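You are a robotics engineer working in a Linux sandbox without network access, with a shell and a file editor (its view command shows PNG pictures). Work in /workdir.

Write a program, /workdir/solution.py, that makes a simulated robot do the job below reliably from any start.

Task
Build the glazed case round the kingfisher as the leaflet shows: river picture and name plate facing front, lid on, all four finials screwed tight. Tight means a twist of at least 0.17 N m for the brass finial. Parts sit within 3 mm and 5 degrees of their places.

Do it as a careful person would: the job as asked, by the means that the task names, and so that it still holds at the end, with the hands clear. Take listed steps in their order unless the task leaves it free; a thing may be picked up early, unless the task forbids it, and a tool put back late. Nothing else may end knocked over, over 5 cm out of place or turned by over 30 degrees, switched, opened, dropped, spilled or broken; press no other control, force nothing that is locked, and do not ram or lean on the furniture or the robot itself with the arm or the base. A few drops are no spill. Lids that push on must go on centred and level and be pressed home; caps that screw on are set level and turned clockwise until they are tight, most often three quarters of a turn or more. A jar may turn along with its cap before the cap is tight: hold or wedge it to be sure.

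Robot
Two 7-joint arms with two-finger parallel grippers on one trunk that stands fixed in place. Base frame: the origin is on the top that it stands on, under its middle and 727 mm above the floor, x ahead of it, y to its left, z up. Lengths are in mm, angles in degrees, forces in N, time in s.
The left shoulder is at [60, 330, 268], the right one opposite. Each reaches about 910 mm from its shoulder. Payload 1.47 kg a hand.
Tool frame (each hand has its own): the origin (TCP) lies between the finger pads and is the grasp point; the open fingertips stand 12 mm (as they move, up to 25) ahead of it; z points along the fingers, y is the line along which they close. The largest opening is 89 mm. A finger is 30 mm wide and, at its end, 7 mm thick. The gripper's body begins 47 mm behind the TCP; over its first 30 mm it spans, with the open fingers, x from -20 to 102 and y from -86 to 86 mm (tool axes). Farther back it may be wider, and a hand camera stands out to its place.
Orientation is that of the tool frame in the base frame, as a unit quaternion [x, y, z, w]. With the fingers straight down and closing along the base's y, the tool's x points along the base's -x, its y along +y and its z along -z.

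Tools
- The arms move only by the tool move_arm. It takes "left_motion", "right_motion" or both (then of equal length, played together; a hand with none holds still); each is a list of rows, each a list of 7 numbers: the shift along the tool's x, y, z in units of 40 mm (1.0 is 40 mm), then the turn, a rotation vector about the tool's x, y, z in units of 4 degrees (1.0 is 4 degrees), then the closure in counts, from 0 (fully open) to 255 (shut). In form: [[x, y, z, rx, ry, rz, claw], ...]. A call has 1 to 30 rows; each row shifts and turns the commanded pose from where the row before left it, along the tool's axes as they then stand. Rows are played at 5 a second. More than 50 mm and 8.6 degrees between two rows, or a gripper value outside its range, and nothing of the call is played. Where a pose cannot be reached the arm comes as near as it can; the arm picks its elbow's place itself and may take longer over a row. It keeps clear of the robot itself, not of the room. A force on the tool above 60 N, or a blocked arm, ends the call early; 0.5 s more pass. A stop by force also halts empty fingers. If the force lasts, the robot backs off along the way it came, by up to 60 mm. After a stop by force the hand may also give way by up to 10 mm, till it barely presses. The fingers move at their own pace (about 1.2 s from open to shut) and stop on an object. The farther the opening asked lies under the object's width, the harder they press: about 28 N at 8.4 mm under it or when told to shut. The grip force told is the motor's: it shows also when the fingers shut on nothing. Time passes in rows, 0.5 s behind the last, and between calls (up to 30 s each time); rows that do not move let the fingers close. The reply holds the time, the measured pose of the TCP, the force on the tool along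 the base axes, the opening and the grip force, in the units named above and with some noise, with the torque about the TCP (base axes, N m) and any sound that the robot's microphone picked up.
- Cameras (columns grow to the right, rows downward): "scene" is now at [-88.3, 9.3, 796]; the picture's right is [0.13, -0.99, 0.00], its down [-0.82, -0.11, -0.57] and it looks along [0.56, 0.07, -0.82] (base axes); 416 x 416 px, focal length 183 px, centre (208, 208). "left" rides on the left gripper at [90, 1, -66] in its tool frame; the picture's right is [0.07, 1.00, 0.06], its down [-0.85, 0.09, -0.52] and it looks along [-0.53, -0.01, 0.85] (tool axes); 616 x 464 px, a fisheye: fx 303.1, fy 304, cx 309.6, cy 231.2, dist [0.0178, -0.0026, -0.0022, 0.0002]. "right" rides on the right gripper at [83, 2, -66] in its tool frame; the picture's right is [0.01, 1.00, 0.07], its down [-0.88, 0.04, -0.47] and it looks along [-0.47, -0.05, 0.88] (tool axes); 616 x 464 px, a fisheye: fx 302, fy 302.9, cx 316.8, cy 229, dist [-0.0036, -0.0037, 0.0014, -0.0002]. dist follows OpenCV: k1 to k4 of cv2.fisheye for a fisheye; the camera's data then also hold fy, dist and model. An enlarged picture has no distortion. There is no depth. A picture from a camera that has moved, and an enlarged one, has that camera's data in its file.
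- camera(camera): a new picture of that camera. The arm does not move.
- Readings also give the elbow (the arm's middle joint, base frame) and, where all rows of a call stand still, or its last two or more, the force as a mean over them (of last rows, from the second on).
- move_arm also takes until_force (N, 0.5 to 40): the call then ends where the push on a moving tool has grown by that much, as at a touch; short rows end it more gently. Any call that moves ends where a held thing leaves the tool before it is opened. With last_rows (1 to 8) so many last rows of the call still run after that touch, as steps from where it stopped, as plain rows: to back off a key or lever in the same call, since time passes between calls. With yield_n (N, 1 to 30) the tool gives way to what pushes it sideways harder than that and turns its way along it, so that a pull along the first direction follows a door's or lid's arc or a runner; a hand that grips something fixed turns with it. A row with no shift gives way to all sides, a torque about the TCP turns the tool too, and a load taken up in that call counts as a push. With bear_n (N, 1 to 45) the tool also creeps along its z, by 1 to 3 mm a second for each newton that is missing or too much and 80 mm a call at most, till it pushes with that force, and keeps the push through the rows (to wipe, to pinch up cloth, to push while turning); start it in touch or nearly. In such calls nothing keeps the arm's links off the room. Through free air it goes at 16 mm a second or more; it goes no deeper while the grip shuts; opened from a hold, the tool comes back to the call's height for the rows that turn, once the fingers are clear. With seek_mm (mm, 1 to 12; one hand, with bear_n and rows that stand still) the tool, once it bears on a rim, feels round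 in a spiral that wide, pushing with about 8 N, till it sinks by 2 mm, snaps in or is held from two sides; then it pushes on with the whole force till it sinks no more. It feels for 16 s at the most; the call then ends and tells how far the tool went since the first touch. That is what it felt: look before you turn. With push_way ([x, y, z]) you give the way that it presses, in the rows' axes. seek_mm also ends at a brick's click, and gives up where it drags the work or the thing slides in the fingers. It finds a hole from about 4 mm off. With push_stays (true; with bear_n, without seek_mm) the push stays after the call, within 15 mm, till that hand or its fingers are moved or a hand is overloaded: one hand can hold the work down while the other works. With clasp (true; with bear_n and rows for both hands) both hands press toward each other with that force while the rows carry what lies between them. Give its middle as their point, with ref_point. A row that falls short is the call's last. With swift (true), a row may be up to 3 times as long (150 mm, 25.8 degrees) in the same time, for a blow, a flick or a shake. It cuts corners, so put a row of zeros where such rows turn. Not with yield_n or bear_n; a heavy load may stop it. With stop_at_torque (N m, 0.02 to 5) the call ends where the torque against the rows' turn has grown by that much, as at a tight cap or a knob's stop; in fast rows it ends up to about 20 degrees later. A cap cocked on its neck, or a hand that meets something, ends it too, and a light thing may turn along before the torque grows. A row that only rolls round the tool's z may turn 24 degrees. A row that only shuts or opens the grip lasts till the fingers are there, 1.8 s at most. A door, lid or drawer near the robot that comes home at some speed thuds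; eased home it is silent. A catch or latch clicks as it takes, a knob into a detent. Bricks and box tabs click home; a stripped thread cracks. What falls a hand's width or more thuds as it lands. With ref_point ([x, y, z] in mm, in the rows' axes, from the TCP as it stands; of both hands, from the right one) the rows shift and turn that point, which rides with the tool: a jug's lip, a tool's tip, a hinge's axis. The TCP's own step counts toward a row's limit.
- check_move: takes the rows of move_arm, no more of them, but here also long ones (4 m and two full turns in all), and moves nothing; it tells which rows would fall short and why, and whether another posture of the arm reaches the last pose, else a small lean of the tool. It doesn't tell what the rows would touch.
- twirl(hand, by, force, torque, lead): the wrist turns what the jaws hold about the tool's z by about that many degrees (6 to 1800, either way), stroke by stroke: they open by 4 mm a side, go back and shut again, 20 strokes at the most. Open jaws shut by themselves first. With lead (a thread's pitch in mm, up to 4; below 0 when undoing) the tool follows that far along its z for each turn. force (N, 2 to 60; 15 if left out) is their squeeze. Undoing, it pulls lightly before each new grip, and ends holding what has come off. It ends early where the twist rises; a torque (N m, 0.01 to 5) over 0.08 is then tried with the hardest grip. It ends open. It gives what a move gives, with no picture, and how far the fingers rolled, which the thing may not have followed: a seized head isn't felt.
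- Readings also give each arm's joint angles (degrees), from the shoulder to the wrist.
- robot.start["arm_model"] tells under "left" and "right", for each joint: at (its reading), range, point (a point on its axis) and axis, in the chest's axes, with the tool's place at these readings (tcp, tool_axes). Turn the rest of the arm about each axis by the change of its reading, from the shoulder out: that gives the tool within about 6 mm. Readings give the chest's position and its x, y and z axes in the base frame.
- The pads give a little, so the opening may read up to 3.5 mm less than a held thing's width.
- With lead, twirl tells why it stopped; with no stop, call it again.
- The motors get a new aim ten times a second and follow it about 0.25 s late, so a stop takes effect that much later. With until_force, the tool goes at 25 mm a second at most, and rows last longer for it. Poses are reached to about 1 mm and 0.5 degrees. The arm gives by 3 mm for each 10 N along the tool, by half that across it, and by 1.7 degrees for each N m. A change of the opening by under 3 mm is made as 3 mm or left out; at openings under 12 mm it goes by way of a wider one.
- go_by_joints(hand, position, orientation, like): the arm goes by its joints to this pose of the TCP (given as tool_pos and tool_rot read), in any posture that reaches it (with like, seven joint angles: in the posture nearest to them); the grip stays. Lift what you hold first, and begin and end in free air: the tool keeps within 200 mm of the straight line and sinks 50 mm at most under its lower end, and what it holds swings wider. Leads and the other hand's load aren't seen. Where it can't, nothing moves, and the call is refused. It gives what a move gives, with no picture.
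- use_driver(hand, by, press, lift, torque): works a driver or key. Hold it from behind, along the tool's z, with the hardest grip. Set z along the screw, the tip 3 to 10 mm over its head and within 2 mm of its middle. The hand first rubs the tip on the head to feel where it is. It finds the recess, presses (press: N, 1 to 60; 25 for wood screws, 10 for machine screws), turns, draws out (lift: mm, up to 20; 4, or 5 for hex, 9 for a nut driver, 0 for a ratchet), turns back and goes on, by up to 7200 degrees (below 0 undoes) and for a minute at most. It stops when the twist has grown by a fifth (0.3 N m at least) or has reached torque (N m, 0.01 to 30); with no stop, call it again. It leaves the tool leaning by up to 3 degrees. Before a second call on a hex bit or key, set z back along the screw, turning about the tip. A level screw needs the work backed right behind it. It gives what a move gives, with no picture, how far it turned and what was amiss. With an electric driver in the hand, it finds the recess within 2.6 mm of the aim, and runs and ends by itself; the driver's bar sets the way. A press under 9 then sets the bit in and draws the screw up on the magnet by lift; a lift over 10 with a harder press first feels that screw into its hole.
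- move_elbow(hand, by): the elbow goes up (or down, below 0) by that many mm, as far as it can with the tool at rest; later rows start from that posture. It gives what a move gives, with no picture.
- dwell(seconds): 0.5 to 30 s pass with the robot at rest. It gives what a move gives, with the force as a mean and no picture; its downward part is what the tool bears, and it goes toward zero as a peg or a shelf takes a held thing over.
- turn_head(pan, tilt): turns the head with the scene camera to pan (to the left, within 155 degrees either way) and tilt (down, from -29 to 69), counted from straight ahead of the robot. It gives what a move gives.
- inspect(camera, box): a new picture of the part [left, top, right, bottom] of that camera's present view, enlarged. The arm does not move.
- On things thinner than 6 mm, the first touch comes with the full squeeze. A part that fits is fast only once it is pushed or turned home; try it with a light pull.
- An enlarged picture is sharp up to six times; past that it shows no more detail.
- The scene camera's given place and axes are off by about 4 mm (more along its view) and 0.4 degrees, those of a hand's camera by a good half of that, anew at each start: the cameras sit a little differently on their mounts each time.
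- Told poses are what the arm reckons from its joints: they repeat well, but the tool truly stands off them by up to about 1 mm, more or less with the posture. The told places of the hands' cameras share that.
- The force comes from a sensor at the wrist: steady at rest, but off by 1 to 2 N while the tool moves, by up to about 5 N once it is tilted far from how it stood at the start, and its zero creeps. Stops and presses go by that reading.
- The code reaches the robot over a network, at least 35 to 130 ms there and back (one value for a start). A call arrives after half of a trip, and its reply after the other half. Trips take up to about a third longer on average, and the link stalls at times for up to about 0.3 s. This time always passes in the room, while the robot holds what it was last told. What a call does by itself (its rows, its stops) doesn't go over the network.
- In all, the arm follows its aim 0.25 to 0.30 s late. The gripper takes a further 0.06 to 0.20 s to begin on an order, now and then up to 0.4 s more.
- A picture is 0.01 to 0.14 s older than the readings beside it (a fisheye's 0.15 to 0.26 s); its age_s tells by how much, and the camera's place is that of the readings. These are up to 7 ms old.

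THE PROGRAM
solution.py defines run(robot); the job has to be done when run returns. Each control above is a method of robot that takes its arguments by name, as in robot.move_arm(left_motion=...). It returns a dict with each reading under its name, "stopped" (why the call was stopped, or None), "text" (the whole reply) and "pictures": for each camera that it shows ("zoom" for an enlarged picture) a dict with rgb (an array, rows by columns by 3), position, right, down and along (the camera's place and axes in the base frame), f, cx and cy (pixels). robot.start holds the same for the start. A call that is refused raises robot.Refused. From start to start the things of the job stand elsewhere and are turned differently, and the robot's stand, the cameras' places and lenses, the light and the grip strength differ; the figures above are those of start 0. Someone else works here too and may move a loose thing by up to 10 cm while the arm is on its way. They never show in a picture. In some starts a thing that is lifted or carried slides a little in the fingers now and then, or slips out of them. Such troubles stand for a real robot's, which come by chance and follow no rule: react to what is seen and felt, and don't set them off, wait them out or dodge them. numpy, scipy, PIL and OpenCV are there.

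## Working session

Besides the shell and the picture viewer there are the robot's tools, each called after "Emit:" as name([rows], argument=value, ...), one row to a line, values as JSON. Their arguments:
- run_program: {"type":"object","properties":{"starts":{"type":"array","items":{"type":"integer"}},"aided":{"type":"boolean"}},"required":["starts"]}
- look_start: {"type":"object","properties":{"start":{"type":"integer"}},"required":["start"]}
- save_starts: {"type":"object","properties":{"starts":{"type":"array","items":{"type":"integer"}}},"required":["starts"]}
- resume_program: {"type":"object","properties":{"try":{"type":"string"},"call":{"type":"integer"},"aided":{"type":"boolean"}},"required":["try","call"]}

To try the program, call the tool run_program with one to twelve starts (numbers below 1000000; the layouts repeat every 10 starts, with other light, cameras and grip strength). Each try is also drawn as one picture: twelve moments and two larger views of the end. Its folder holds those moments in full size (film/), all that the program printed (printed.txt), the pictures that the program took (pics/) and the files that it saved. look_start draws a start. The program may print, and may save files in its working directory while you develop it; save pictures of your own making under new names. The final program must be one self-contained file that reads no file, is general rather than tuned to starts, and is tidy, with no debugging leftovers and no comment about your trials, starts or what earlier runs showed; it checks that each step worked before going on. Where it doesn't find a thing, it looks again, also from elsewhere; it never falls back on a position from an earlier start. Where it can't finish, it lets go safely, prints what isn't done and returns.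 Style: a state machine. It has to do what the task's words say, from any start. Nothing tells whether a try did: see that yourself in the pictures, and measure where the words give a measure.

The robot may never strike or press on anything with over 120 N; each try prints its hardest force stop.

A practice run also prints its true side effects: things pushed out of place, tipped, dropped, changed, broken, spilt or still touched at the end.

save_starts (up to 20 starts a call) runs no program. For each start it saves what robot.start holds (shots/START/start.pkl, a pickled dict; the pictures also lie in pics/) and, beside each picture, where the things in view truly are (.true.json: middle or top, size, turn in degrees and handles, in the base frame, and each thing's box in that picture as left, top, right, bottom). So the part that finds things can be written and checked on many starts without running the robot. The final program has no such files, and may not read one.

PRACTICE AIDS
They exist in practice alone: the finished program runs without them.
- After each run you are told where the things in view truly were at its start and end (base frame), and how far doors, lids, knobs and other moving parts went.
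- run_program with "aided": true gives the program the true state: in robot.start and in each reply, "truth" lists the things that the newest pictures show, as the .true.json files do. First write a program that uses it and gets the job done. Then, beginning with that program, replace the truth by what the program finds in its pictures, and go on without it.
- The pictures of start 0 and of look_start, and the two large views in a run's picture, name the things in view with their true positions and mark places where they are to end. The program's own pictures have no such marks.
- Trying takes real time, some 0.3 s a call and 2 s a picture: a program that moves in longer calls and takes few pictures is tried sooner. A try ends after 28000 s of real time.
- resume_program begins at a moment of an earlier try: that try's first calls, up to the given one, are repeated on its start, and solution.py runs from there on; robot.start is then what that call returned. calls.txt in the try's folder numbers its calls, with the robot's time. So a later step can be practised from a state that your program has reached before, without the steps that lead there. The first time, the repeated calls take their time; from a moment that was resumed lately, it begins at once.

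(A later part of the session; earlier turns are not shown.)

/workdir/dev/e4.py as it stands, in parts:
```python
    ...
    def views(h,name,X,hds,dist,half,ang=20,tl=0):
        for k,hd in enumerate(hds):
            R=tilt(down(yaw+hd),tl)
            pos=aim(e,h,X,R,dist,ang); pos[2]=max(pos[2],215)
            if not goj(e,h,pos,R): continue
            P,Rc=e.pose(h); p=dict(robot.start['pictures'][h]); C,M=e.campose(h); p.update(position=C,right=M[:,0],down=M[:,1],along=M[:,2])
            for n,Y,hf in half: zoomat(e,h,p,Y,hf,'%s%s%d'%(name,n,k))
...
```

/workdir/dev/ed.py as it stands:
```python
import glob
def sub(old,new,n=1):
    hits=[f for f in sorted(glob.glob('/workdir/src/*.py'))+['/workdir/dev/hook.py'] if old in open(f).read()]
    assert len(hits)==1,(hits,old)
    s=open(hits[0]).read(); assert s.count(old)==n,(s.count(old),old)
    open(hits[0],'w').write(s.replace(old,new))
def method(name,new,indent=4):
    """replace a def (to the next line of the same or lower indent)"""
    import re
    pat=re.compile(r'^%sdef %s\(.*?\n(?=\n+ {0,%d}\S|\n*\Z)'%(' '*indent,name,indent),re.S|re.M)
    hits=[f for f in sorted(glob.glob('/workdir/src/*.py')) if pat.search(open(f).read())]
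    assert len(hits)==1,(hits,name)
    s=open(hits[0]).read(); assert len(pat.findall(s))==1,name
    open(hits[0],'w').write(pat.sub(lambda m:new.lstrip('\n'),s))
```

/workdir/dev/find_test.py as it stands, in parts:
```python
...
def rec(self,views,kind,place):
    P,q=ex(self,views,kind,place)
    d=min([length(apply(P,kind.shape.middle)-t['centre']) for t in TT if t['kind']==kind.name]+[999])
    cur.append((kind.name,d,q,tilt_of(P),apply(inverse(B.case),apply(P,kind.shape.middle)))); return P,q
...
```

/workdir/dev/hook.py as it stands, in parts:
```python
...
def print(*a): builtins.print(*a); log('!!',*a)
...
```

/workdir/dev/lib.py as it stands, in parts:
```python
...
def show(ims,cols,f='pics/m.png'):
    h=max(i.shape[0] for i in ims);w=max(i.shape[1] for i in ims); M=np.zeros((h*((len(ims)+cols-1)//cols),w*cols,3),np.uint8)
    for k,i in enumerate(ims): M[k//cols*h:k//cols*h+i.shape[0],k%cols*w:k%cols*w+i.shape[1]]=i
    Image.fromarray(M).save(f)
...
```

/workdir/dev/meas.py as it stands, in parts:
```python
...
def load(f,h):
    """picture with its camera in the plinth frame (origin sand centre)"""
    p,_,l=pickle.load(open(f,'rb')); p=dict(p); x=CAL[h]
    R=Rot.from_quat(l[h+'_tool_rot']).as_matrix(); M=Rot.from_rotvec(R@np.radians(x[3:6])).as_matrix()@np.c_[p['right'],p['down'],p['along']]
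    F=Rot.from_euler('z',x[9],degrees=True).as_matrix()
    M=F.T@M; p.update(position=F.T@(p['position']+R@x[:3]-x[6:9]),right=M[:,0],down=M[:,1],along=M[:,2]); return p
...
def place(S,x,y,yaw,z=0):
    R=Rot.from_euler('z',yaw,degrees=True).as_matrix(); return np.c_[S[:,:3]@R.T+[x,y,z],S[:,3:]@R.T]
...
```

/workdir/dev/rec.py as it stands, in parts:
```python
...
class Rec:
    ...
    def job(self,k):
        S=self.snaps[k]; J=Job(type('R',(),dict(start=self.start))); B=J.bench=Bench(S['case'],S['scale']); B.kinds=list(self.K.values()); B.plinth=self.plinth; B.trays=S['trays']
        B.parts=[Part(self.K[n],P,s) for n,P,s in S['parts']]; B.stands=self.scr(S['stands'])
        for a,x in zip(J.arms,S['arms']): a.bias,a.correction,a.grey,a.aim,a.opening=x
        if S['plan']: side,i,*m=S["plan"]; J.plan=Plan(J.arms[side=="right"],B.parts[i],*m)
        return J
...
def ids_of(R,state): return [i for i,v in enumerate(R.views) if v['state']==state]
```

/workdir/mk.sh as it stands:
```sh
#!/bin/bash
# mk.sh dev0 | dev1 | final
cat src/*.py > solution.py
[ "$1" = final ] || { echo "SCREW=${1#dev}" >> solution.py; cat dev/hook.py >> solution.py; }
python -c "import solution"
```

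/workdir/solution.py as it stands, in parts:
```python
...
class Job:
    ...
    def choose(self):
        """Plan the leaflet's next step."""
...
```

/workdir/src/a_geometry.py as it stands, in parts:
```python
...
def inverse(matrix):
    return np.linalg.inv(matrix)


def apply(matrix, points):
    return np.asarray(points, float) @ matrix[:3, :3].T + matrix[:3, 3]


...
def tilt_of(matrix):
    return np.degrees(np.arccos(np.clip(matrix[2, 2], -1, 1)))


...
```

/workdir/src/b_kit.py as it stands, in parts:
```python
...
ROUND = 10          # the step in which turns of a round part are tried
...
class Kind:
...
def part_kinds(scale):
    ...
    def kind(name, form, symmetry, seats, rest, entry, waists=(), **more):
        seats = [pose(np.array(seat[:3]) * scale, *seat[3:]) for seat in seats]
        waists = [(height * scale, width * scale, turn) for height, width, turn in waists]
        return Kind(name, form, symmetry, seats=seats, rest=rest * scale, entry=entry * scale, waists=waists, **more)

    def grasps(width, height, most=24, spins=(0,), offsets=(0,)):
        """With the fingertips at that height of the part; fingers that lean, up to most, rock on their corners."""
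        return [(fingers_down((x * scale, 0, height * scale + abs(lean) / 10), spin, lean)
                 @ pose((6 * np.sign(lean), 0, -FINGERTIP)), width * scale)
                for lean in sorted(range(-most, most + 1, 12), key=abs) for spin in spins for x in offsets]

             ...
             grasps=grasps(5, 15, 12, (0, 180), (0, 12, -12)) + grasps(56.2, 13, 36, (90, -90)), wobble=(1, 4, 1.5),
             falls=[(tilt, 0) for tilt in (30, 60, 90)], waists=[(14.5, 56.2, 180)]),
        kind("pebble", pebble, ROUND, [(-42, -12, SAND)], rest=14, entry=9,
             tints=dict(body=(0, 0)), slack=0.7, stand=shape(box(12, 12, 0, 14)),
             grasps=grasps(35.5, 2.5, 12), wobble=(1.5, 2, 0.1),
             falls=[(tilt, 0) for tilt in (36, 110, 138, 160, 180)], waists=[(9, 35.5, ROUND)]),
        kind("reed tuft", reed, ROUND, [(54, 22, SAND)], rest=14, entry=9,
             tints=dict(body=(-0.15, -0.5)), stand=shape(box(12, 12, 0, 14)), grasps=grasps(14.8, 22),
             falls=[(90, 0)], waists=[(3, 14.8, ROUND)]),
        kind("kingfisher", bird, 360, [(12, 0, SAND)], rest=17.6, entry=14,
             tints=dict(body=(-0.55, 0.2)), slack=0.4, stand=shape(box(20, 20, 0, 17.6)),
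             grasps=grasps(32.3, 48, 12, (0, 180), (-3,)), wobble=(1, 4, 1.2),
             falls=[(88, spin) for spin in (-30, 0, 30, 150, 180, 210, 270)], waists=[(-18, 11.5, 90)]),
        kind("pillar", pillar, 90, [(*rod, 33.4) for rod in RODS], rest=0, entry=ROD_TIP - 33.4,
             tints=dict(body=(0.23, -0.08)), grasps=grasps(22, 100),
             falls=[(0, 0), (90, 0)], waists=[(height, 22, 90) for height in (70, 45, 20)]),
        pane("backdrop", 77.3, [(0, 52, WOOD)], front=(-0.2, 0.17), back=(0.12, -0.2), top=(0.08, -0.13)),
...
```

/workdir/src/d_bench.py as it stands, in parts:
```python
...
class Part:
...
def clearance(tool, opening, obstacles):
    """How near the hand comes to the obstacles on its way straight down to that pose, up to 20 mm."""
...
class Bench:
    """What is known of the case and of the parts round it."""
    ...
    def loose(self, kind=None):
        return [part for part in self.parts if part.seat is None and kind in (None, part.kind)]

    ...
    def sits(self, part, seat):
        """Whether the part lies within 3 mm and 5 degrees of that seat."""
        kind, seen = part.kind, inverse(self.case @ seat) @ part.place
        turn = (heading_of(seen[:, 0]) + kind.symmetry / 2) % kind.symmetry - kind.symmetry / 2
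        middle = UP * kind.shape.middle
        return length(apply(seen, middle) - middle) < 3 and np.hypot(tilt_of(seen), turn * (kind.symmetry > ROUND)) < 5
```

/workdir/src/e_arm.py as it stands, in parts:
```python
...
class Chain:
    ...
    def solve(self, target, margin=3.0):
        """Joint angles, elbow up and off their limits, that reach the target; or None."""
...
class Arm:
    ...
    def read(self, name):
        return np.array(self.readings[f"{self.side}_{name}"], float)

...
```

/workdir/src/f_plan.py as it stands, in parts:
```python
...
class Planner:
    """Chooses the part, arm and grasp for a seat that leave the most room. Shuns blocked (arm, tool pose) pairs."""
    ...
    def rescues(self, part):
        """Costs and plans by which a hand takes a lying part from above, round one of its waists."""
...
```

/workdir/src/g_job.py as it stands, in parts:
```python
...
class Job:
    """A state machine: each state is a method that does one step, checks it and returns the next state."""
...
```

```bash
cd /workdir && cat > /tmp/e.py <<'E'
exec(open('dev/ed.py').read())
sub('''falls=[(90, 0)], waists=[(3, 14.8, ROUND)]),''','''falls=[(90, 0)], waists=[(height, 14.8, ROUND) for height in range(-6, 55, 12)],
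             second_grasps=grasps(14.8, 48, 12) + grasps(14.8, 72, 12)),''')
E
python /tmp/e.py; cat >> dev/find_test.py <<'E'
    pickle.dump((B.case,B.scale,[(p.kind.name,p.place) for p in B.parts],[([k.name for k in B.kinds if k.stand is s][0],P) for s,P in B.stands]),open(f'/tmp/{name}.pkl','wb'))
E
python dev/find_test.py 021_start52 > /tmp/o1 2>&1 & python dev/find_test.py 021_start58 021_start57 > /tmp/o2 2>&1; wait; grep -h "^  " /tmp/o1 /tmp/o2; cat > /tmp/a.py <<'E'
exec(open('dev/rec.py').read())
name='021_start52'; R=Rec(name); J=Job(type('R',(),dict(start=R.start)))
c,s,P,S=pickle.load(open(f'/tmp/{name}.pkl','rb')); B=Bench(c,s); K={k.name:k for k in B.kinds}; B.parts=[Part(K[n],p) for n,p in P]; B.stands=[(K[n].stand,p) for n,p in S]
k=K['kingfisher']; p=B.loose(k)[0]; Pl=Planner(B,J.arms,k,k.seats[0],[])
cs=Pl.costs
def costs(place,grasp,width,cloud,stroke):
    T=place@grasp; print('%.0f %.1f'%(180-tilt_of(T),clearance(T,width+12,cloud)),[a.chain.solve(T) is not None for a in J.arms],apply(inverse(c),T[:3,3])); return cs(place,grasp,width,cloud,stroke)
Pl.costs=costs; list(Pl.rescues(p))
i=ids_of(R,'after0')[1]; show([cv2.resize(cv2.imdecode(R.views[i]['jpg'],1)[...,::-1],(600,600),interpolation=cv2.INTER_AREA)],1)
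E
python /tmp/a.py
```

```text
  FAIL kingfisher 0
  FAIL reed tuft 0
  plan kingfisher left lean 26 True 1s
  plan narrow pane right lean 24 True 2s
  plan pebble left lean 24 True 2s
  FAIL reed tuft 0
  plan kingfisher left lean 33 True 1s
24 -3.4 [True, False] [241.35 -55.09  30.37]
12 -3.4 [True, False] [240.15 -58.35  31.5 ]
3 -3.4 [True, False] [238.86 -61.75  31.88]
12 -3.4 [False, False] [237.53 -65.13  31.5 ]
24 -3.4 [False, False] [236.21 -68.35  30.37]
24 -3.4 [False, False] [236.21 -68.35  30.37]
12 -3.4 [False, False] [237.53 -65.13  31.5 ]
3 -3.4 [True, False] [238.86 -61.75  31.88]
12 -3.4 [True, False] [240.15 -58.35  31.5 ]
24 -3.4 [True, False] [241.35 -55.09  30.37]
```

View /workdir/pics/m.png

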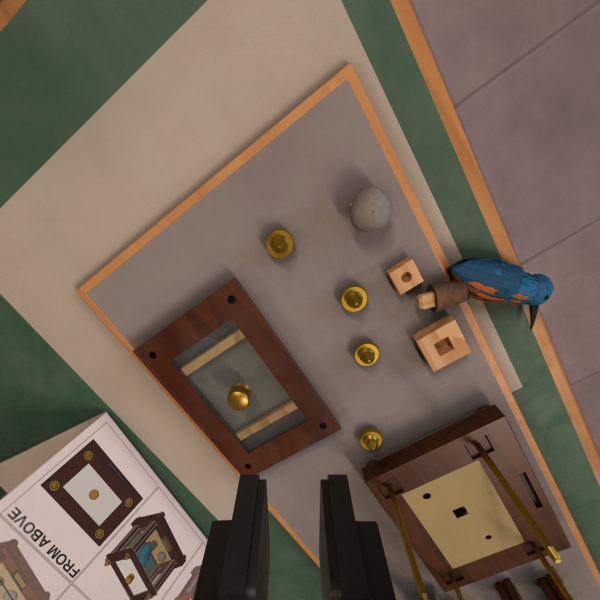

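```bash
cd /workdir && ./mk.sh dev0 && python -m pyflakes solution.py 2>&1 | head; cat > /tmp/a.py <<'E'
exec(open('dev/rec.py').read())
R=Rec('019_start45'); J=R.job(0); B=J.bench; t0=time.time(); B.trays=Bench(B.case,B.scale).trays
while J.choose()==J.approach:
    p=J.plan; print(p.part.kind.name[:4],p.arm.side[0],round(180-tilt_of(p.grasp)),end='; '); p.part.seat=p.seat; p.part.place=B.case@p.seat; assert B.sits(p.part,p.seat)
print(time.time()-t0)
E
python /tmp/a.py
```

```text
python3.13: No module named pyflakes
name r 36; pebb l 12; reed l 24; king l 0; pill r 12; pill r 12; pill r 0; pill r 0; back r 0; wide r 0; narr l 0; narr r 12; lid l 0; fini l 0; fini l 0; fini l 0; fini l 0; 70.84840512275696
```

Emit:
run_program(starts=[42,43,46,52,7,58,60,61], aided=true)

```text
start 42: the program ran to its end; ended at 1282 s after 1105 calls; force stops 0; side effects: none; picture: runs/022_start42/film.png
truly, at the start (base frame, mm): case plinth middle [535.0, -4.0, 88.0], turned 54.0 degrees; grooved pillar middle [451.0, -179.0, 64.0], turned -118.0 degrees; grooved pillar middle [418.0, -217.0, 64.0], turned 58.0 degrees; grooved pillar middle [422.0, -136.0, 64.0], turned 148.0 degrees; grooved pillar middle [386.0, -184.0, 64.0], turned 119.0 degrees; painted backdrop middle [343.0, -106.0, 66.0], turned 54.0 degrees; narrow pane middle [257.0, -222.0, 66.0], turned 54.0 degrees; narrow pane middle [317.0, -266.0, 66.0], turned 54.0 degrees; wide pane middle [264.0, -94.0, 66.0], turned 54.0 degrees; kingfisher middle [684.0, 100.0, 63.0], turned 54.0 degrees; reed tuft middle [736.0, 171.0, 53.0], turned 17.0 degrees; river pebble middle [775.0, 224.0, 20.0], turned 2.0 degrees; kingfisher name plate middle [385.0, -311.0, 19.0], turned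 -126.0 degrees; case lid middle [581.0, 275.0, 24.0], turned 54.0 degrees; brass finial middle [628.0, 126.0, 14.0], turned -109.0 degrees; brass finial middle [659.0, 172.0, 14.0], turned -97.0 degrees
truly, at the end (base frame, mm): case plinth middle [534.0, -4.0, 88.0], turned 53.0 degrees; grooved pillar middle [614.0, 35.0, 95.0], turned -125.0 degrees; grooved pillar middle [519.0, -92.0, 95.0], turned 143.0 degrees; grooved pillar middle [537.0, 93.0, 95.0], turned 144.0 degrees; grooved pillar middle [442.0, -34.0, 95.0], turned 143.0 degrees; painted backdrop middle [490.0, 30.0, 97.0], turned 53.0 degrees; narrow pane middle [481.0, -62.0, 97.0], turned -37.0 degrees; narrow pane middle [576.0, 64.0, 97.0], turned 143.0 degrees; wide pane middle [566.0, -28.0, 97.0], turned 53.0 degrees; kingfisher middle [527.0, -2.0, 82.0], turned 57.0 degrees; reed tuft middle [542.0, 53.0, 75.0], turned 128.0 degrees; river pebble middle [514.0, -37.0, 42.0], turned -118.0 degrees; kingfisher name plate middle [585.0, -42.0, 42.0], turned 53.0 degrees; case lid middle [528.0, 1.0, 173.0], turned 53.0 degrees; brass finial middle [441.0, -34.0, 183.0], turned -169.0 degrees; brass finial middle [614.0, 35.0, 183.0], turned -157.0 degrees
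choose: no reed tuft is to be seen
carry: the part slipped out of the fingers
The case is built and all four finials are tight.
sim 1282 real 2165

start 43: the program ran to its end; ended at 1016 s after 813 calls; force stops 0; side effects: none; picture: runs/022_start43/film.png
truly, at the start (base frame, mm): case plinth middle [456.0, 20.0, 88.0], turned 39.0 degrees; grooved pillar middle [342.0, -144.0, 64.0], turned -153.0 degrees; grooved pillar middle [287.0, -189.0, 64.0], turned -102.0 degrees; grooved pillar middle [322.0, -98.0, 64.0], turned -154.0 degrees; grooved pillar middle [275.0, -111.0, 64.0], turned 77.0 degrees; painted backdrop middle [239.0, -33.0, 66.0], turned 39.0 degrees; narrow pane middle [124.0, -126.0, 66.0], turned 39.0 degrees; narrow pane middle [173.0, -186.0, 66.0], turned 39.0 degrees; wide pane middle [164.0, -1.0, 66.0], turned 39.0 degrees; kingfisher middle [630.0, 87.0, 63.0], turned 39.0 degrees; reed tuft middle [701.0, 144.0, 52.0], turned -152.0 degrees; river pebble middle [752.0, 187.0, 18.0], turned 150.0 degrees; kingfisher name plate middle [230.0, -248.0, 18.0], turned -141.0 degrees; case lid middle [572.0, 286.0, 22.0], turned 39.0 degrees; brass finial middle [553.0, 151.0, 12.0], turned 114.0 degrees; brass finial middle [630.0, 176.0, 12.0], turned -147.0 degrees
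truly, at the end (base frame, mm): case plinth middle [456.0, 20.0, 88.0], turned 39.0 degrees; grooved pillar middle [482.0, 117.0, 95.0], turned -139.0 degrees; grooved pillar middle [545.0, 40.0, 95.0], turned -49.0 degrees; grooved pillar middle [357.0, 13.0, 95.0], turned 129.0 degrees; grooved pillar middle [420.0, -63.0, 95.0], turned 129.0 degrees; painted backdrop middle [420.0, 65.0, 97.0], turned 40.0 degrees; narrow pane middle [515.0, 78.0, 97.0], turned -51.0 degrees; narrow pane middle [389.0, -25.0, 97.0], turned 129.0 degrees; wide pane middle [482.0, -12.0, 97.0], turned 39.0 degrees; kingfisher middle [449.0, 25.0, 82.0], turned 39.0 degrees; reed tuft middle [477.0, 75.0, 75.0], turned -42.0 degrees; river pebble middle [427.0, -8.0, 41.0], turned -6.0 degrees; kingfisher name plate middle [497.0, -30.0, 41.0], turned 39.0 degrees; case lid middle [451.0, 26.0, 175.0], turned 40.0 degrees; brass finial middle [356.0, 13.0, 186.0], turned 21.0 degrees; brass finial middle [482.0, 116.0, 186.0], turned -175.0 degrees
The case is built and all four finials are tight.
sim 1016 real 1680

start 46: the program ran to its end; ended at 358 s after 337 calls; force stops 0; side effects: none; picture: runs/022_start46/film.png
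truly, at the start (base frame, mm): case plinth middle [442.0, -10.0, 89.0], turned 39.0 degrees; grooved pillar middle [346.0, -169.0, 65.0], turned -145.0 degrees; grooved pillar middle [285.0, -215.0, 65.0], turned 55.0 degrees; grooved pillar middle [300.0, -129.0, 65.0], turned -116.0 degrees; grooved pillar middle [255.0, -148.0, 65.0], turned -37.0 degrees; painted backdrop middle [232.0, -61.0, 67.0], turned 39.0 degrees; narrow pane middle [120.0, -152.0, 67.0], turned 39.0 degrees; narrow pane middle [167.0, -210.0, 67.0], turned 39.0 degrees; wide pane middle [159.0, -30.0, 67.0], turned 39.0 degrees; kingfisher middle [612.0, 55.0, 64.0], turned 39.0 degrees; reed tuft middle [680.0, 111.0, 54.0], turned 41.0 degrees; river pebble middle [731.0, 152.0, 21.0], turned 66.0 degrees; kingfisher name plate middle [223.0, -270.0, 20.0], turned -141.0 degrees; case lid middle [555.0, 249.0, 25.0], turned 39.0 degrees; brass finial middle [564.0, 86.0, 15.0], turned 76.0 degrees; brass finial middle [612.0, 120.0, 15.0], turned -55.0 degrees
truly, at the end (base frame, mm): case plinth middle [442.0, -10.0, 89.0], turned 39.0 degrees; grooved pillar middle [346.0, -169.0, 65.0], turned -145.0 degrees; grooved pillar middle [285.0, -215.0, 65.0], turned 55.0 degrees; grooved pillar middle [300.0, -129.0, 65.0], turned -116.0 degrees; grooved pillar middle [255.0, -148.0, 65.0], turned -37.0 degrees; painted backdrop middle [231.0, -60.0, 67.0], turned 39.0 degrees; narrow pane middle [120.0, -152.0, 67.0], turned 39.0 degrees; narrow pane middle [167.0, -210.0, 67.0], turned 39.0 degrees; wide pane middle [158.0, -30.0, 67.0], turned 39.0 degrees; kingfisher middle [623.0, 66.0, 22.0], turned 100.0 degrees; reed tuft middle [464.0, 44.0, 76.0], turned 159.0 degrees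; river pebble middle [415.0, -37.0, 43.0], turned -98.0 degrees; kingfisher name plate middle [483.0, -59.0, 43.0], turned 39.0 degrees; case lid middle [555.0, 249.0, 25.0], turned 39.0 degrees; brass finial middle [564.0, 86.0, 15.0], turned 76.0 degrees; brass finial middle [612.0, 120.0, 15.0], turned -55.0 degrees
align: the kingfisher cannot be made out in the hand
align: the kingfisher cannot be made out in the hand
align: the kingfisher cannot be made out in the hand
align: the kingfisher cannot be made out in the hand
align: the kingfisher cannot be made out in the hand
align: the kingfisher cannot be made out in the hand
Not done: kingfisher x 1, pillar x 4, backdrop x 1, wide pane x 1, narrow pane x 2, lid x 1, finial x 4
sim 358 real 575

start 52: the program ran to its end; ended at 1270 s after 1132 calls; force stops 0; side effects: none; picture: runs/022_start52/film.png
truly, at the start (base frame, mm): case plinth middle [535.0, -4.0, 88.0], turned 54.0 degrees; grooved pillar middle [451.0, -179.0, 64.0], turned -118.0 degrees; grooved pillar middle [418.0, -217.0, 64.0], turned 58.0 degrees; grooved pillar middle [422.0, -136.0, 64.0], turned 148.0 degrees; grooved pillar middle [386.0, -184.0, 64.0], turned 119.0 degrees; painted backdrop middle [343.0, -106.0, 66.0], turned 54.0 degrees; narrow pane middle [257.0, -222.0, 66.0], turned 54.0 degrees; narrow pane middle [317.0, -266.0, 66.0], turned 54.0 degrees; wide pane middle [264.0, -94.0, 66.0], turned 54.0 degrees; kingfisher middle [684.0, 100.0, 63.0], turned 54.0 degrees; reed tuft middle [736.0, 171.0, 53.0], turned 17.0 degrees; river pebble middle [775.0, 224.0, 20.0], turned 2.0 degrees; kingfisher name plate middle [385.0, -311.0, 19.0], turned -126.0 degrees; case lid middle [581.0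, 275.0, 24.0], turned 54.0 degrees; brass finial middle [628.0, 126.0, 14.0], turned -109.0 degrees; brass finial middle [659.0, 172.0, 14.0], turned -97.0 degrees
truly, at the end (base frame, mm): case plinth middle [535.0, -4.0, 88.0], turned 54.0 degrees; grooved pillar middle [615.0, 36.0, 95.0], turned -126.0 degrees; grooved pillar middle [521.0, -92.0, 95.0], turned 141.0 degrees; grooved pillar middle [537.0, 94.0, 95.0], turned 145.0 degrees; grooved pillar middle [443.0, -34.0, 95.0], turned 145.0 degrees; painted backdrop middle [490.0, 30.0, 97.0], turned 54.0 degrees; narrow pane middle [483.0, -63.0, 97.0], turned -37.0 degrees; narrow pane middle [577.0, 64.0, 97.0], turned 143.0 degrees; wide pane middle [569.0, -28.0, 97.0], turned 54.0 degrees; kingfisher middle [528.0, -1.0, 82.0], turned 54.0 degrees; reed tuft middle [542.0, 53.0, 75.0], turned 133.0 degrees; river pebble middle [514.0, -38.0, 42.0], turned -143.0 degrees; kingfisher name plate middle [587.0, -41.0, 42.0], turned 53.0 degrees; case lid middle [530.0, 1.0, 173.0], turned 53.0 degrees; brass finial middle [443.0, -34.0, 183.0], turned -166.0 degrees; brass finial middle [615.0, 36.0, 183.0], turned -156.0 degrees
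carry: the part slipped out of the fingers
approach: the finial is not where it was
The case is built and all four finials are tight.
sim 1270 real 2168

start 7: the program ran to its end; ended at 394 s after 348 calls; force stops 0; side effects: none; picture: runs/022_start7/film.png
truly, at the start (base frame, mm): case plinth middle [445.0, 30.0, 90.0], turned 44.0 degrees; grooved pillar middle [356.0, -125.0, 67.0], turned -136.0 degrees; grooved pillar middle [331.0, -162.0, 67.0], turned 99.0 degrees; grooved pillar middle [310.0, -99.0, 67.0], turned -125.0 degrees; grooved pillar middle [271.0, -124.0, 67.0], turned 16.0 degrees; painted backdrop middle [240.0, -39.0, 68.0], turned 44.0 degrees; narrow pane middle [138.0, -140.0, 68.0], turned 44.0 degrees; narrow pane middle [189.0, -193.0, 68.0], turned 44.0 degrees; wide pane middle [165.0, -16.0, 68.0], turned 44.0 degrees; kingfisher middle [608.0, 108.0, 65.0], turned 44.0 degrees; reed tuft middle [671.0, 170.0, 55.0], turned 32.0 degrees; river pebble middle [718.0, 215.0, 23.0], turned 31.0 degrees; kingfisher name plate middle [250.0, -248.0, 22.0], turned -136.0 degrees; case lid middle [535.0, 296.0, 26.0], turned 44.0 degrees; brass finial middle [559.0, 162.0, 17.0], turned 159.0 degrees; brass finial middle [602.0, 188.0, 17.0], turned -10.0 degrees
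truly, at the end (base frame, mm): case plinth middle [445.0, 30.0, 90.0], turned 44.0 degrees; grooved pillar middle [356.0, -125.0, 67.0], turned -136.0 degrees; grooved pillar middle [331.0, -162.0, 67.0], turned 99.0 degrees; grooved pillar middle [310.0, -99.0, 67.0], turned -125.0 degrees; grooved pillar middle [271.0, -124.0, 67.0], turned 16.0 degrees; painted backdrop middle [240.0, -39.0, 68.0], turned 44.0 degrees; narrow pane middle [137.0, -140.0, 68.0], turned 44.0 degrees; narrow pane middle [189.0, -193.0, 68.0], turned 44.0 degrees; wide pane middle [165.0, -15.0, 68.0], turned 44.0 degrees; kingfisher middle [619.0, 121.0, 20.0], turned 97.0 degrees; reed tuft middle [461.0, 84.0, 77.0], turned -156.0 degrees; river pebble middle [420.0, -1.0, 45.0], turned -8.0 degrees; kingfisher name plate middle [489.0, -16.0, 44.0], turned 44.0 degrees; case lid middle [535.0, 296.0, 26.0], turned 44.0 degrees; brass finial middle [559.0, 162.0, 17.0], turned 159.0 degrees; brass finial middle [602.0, 188.0, 17.0], turned -10.0 degrees
align: the kingfisher cannot be made out in the hand
align: the kingfisher cannot be made out in the hand
align: the kingfisher cannot be made out in the hand
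align: the kingfisher cannot be made out in the hand
align: the kingfisher cannot be made out in the hand
align: the kingfisher cannot be made out in the hand
Not done: kingfisher x 1, pillar x 4, backdrop x 1, wide pane x 1, narrow pane x 2, lid x 1, finial x 4
sim 394 real 596

start 58: the program ran to its end; ended at 994 s after 791 calls; force stops 0; side effects: none; picture: runs/022_start58/film.png
truly, at the start (base frame, mm): case plinth middle [466.0, 7.0, 87.0], turned 47.0 degrees; grooved pillar middle [386.0, -151.0, 64.0], turned -133.0 degrees; grooved pillar middle [335.0, -218.0, 64.0], turned -47.0 degrees; grooved pillar middle [342.0, -111.0, 64.0], turned -133.0 degrees; grooved pillar middle [301.0, -179.0, 64.0], turned -87.0 degrees; painted backdrop middle [266.0, -73.0, 66.0], turned 47.0 degrees; narrow pane middle [169.0, -178.0, 66.0], turned 47.0 degrees; narrow pane middle [224.0, -228.0, 66.0], turned 47.0 degrees; wide pane middle [190.0, -53.0, 66.0], turned 47.0 degrees; kingfisher middle [623.0, 95.0, 63.0], turned 42.0 degrees; reed tuft middle [683.0, 159.0, 53.0], turned 3.0 degrees; river pebble middle [726.0, 207.0, 20.0], turned -99.0 degrees; kingfisher name plate middle [287.0, -280.0, 20.0], turned -133.0 degrees; case lid middle [540.0, 277.0, 24.0], turned 47.0 degrees; brass finial middle [569.0, 120.0, 14.0], turned 23.0 degrees; brass finial middle [601.0, 190.0, 14.0], turned -118.0 degrees
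truly, at the end (base frame, mm): case plinth middle [466.0, 7.0, 87.0], turned 47.0 degrees; grooved pillar middle [372.0, -13.0, 94.0], turned -42.0 degrees; grooved pillar middle [478.0, 103.0, 94.0], turned 48.0 degrees; grooved pillar middle [443.0, -78.0, 94.0], turned -132.0 degrees; grooved pillar middle [549.0, 38.0, 94.0], turned -41.0 degrees; painted backdrop middle [425.0, 45.0, 96.0], turned 47.0 degrees; narrow pane middle [514.0, 70.0, 96.0], turned -43.0 degrees; narrow pane middle [407.0, -45.0, 96.0], turned -43.0 degrees; wide pane middle [496.0, -20.0, 96.0], turned 47.0 degrees; kingfisher middle [459.0, 10.0, 81.0], turned 48.0 degrees; reed tuft middle [479.0, 62.0, 75.0], turned 169.0 degrees; river pebble middle [442.0, -24.0, 42.0], turned -146.0 degrees; kingfisher name plate middle [513.0, -36.0, 42.0], turned 47.0 degrees; case lid middle [461.0, 11.0, 171.0], turned 47.0 degrees; brass finial middle [372.0, -13.0, 182.0], turned -53.0 degrees; brass finial middle [478.0, 103.0, 182.0], turned -154.0 degrees
The case is built and all four finials are tight.
sim 994 real 1616

start 60: the program ran to its end; ended at 1176 s after 964 calls; force stops 0; side effects: none; picture: runs/022_start60/film.png
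truly, at the start (base frame, mm): case plinth middle [525.0, 31.0, 88.0], turned 58.0 degrees; grooved pillar middle [460.0, -137.0, 64.0], turned -18.0 degrees; grooved pillar middle [451.0, -173.0, 64.0], turned 106.0 degrees; grooved pillar middle [407.0, -124.0, 64.0], turned 135.0 degrees; grooved pillar middle [390.0, -159.0, 64.0], turned -119.0 degrees; painted backdrop middle [261.0, -78.0, 66.0], turned 58.0 degrees; narrow pane middle [263.0, -206.0, 66.0], turned 58.0 degrees; narrow pane middle [326.0, -246.0, 66.0], turned 58.0 degrees; wide pane middle [340.0, -84.0, 66.0], turned 58.0 degrees; kingfisher middle [666.0, 146.0, 63.0], turned 58.0 degrees; reed tuft middle [713.0, 221.0, 53.0], turned 19.0 degrees; river pebble middle [748.0, 276.0, 20.0], turned -65.0 degrees; kingfisher name plate middle [398.0, -286.0, 19.0], turned -122.0 degrees; case lid middle [551.0, 313.0, 24.0], turned 58.0 degrees; brass finial middle [596.0, 193.0, 14.0], turned 88.0 degrees; brass finial middle [631.0, 232.0, 14.0], turned -64.0 degrees
truly, at the end (base frame, mm): case plinth middle [525.0, 31.0, 88.0], turned 58.0 degrees; grooved pillar middle [520.0, 129.0, 95.0], turned -32.0 degrees; grooved pillar middle [602.0, 77.0, 95.0], turned 59.0 degrees; grooved pillar middle [436.0, -5.0, 95.0], turned -122.0 degrees; grooved pillar middle [517.0, -58.0, 95.0], turned -123.0 degrees; painted backdrop middle [478.0, 61.0, 97.0], turned 58.0 degrees; narrow pane middle [561.0, 102.0, 97.0], turned 147.0 degrees; narrow pane middle [477.0, -31.0, 97.0], turned -33.0 degrees; wide pane middle [560.0, 10.0, 97.0], turned 57.0 degrees; kingfisher middle [517.0, 34.0, 82.0], turned 57.0 degrees; reed tuft middle [528.0, 89.0, 75.0], turned 180.0 degrees; river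 pebble middle [506.0, -4.0, 42.0], turned -114.0 degrees; kingfisher name plate middle [579.0, -3.0, 42.0], turned 57.0 degrees; case lid middle [519.0, 35.0, 173.0], turned 57.0 degrees; brass finial middle [435.0, -5.0, 183.0], turned -9.0 degrees; brass finial middle [517.0, -57.0, 183.0], turned -133.0 degrees
carry: the part slipped out of the fingers
The case is built and all four finials are tight.
sim 1176 real 1981

start 61: the program ran to its end; ended at 1002 s after 833 calls; force stops 0; side effects: none; picture: runs/022_start61/film.png
truly, at the start (base frame, mm): case plinth middle [451.0, -5.0, 92.0], turned 37.0 degrees; grooved pillar middle [331.0, -140.0, 67.0], turned 130.0 degrees; grooved pillar middle [302.0, -178.0, 67.0], turned -144.0 degrees; grooved pillar middle [291.0, -109.0, 67.0], turned 124.0 degrees; grooved pillar middle [248.0, -163.0, 67.0], turned -15.0 degrees; painted backdrop middle [159.0, -14.0, 69.0], turned 37.0 degrees; narrow pane middle [114.0, -137.0, 69.0], turned 37.0 degrees; narrow pane middle [160.0, -198.0, 69.0], turned 37.0 degrees; wide pane middle [232.0, -48.0, 69.0], turned 37.0 degrees; kingfisher middle [629.0, 54.0, 66.0], turned 37.0 degrees; reed tuft middle [701.0, 109.0, 56.0], turned -52.0 degrees; river pebble middle [755.0, 149.0, 22.0], turned -162.0 degrees; kingfisher name plate middle [214.0, -263.0, 21.0], turned -145.0 degrees; case lid middle [579.0, 256.0, 26.0], turned 37.0 degrees; brass finial middle [584.0, 98.0, 16.0], turned -129.0 degrees; brass finial middle [611.0, 125.0, 16.0], turned -34.0 degrees
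truly, at the end (base frame, mm): case plinth middle [451.0, -4.0, 92.0], turned 37.0 degrees; grooved pillar middle [351.0, -6.0, 99.0], turned -144.0 degrees; grooved pillar middle [411.0, -86.0, 99.0], turned -142.0 degrees; grooved pillar middle [482.0, 90.0, 99.0], turned 35.0 degrees; grooved pillar middle [541.0, 11.0, 99.0], turned 39.0 degrees; painted backdrop middle [417.0, 42.0, 101.0], turned 37.0 degrees; narrow pane middle [511.0, 50.0, 101.0], turned 127.0 degrees; narrow pane middle [381.0, -47.0, 101.0], turned 127.0 degrees; wide pane middle [476.0, -37.0, 101.0], turned 36.0 degrees; kingfisher middle [444.0, 1.0, 85.0], turned 36.0 degrees; reed tuft middle [475.0, 49.0, 78.0], turned 59.0 degrees; river pebble middle [421.0, -31.0, 45.0], turned 43.0 degrees; kingfisher name plate middle [490.0, -57.0, 44.0], turned 37.0 degrees; case lid middle [447.0, 2.0, 179.0], turned 37.0 degrees; brass finial middle [351.0, -7.0, 190.0], turned -177.0 degrees; brass finial middle [411.0, -87.0, 190.0], turned -131.0 degrees
The case is built and all four finials are tight.
sim 1002 real 1638
```

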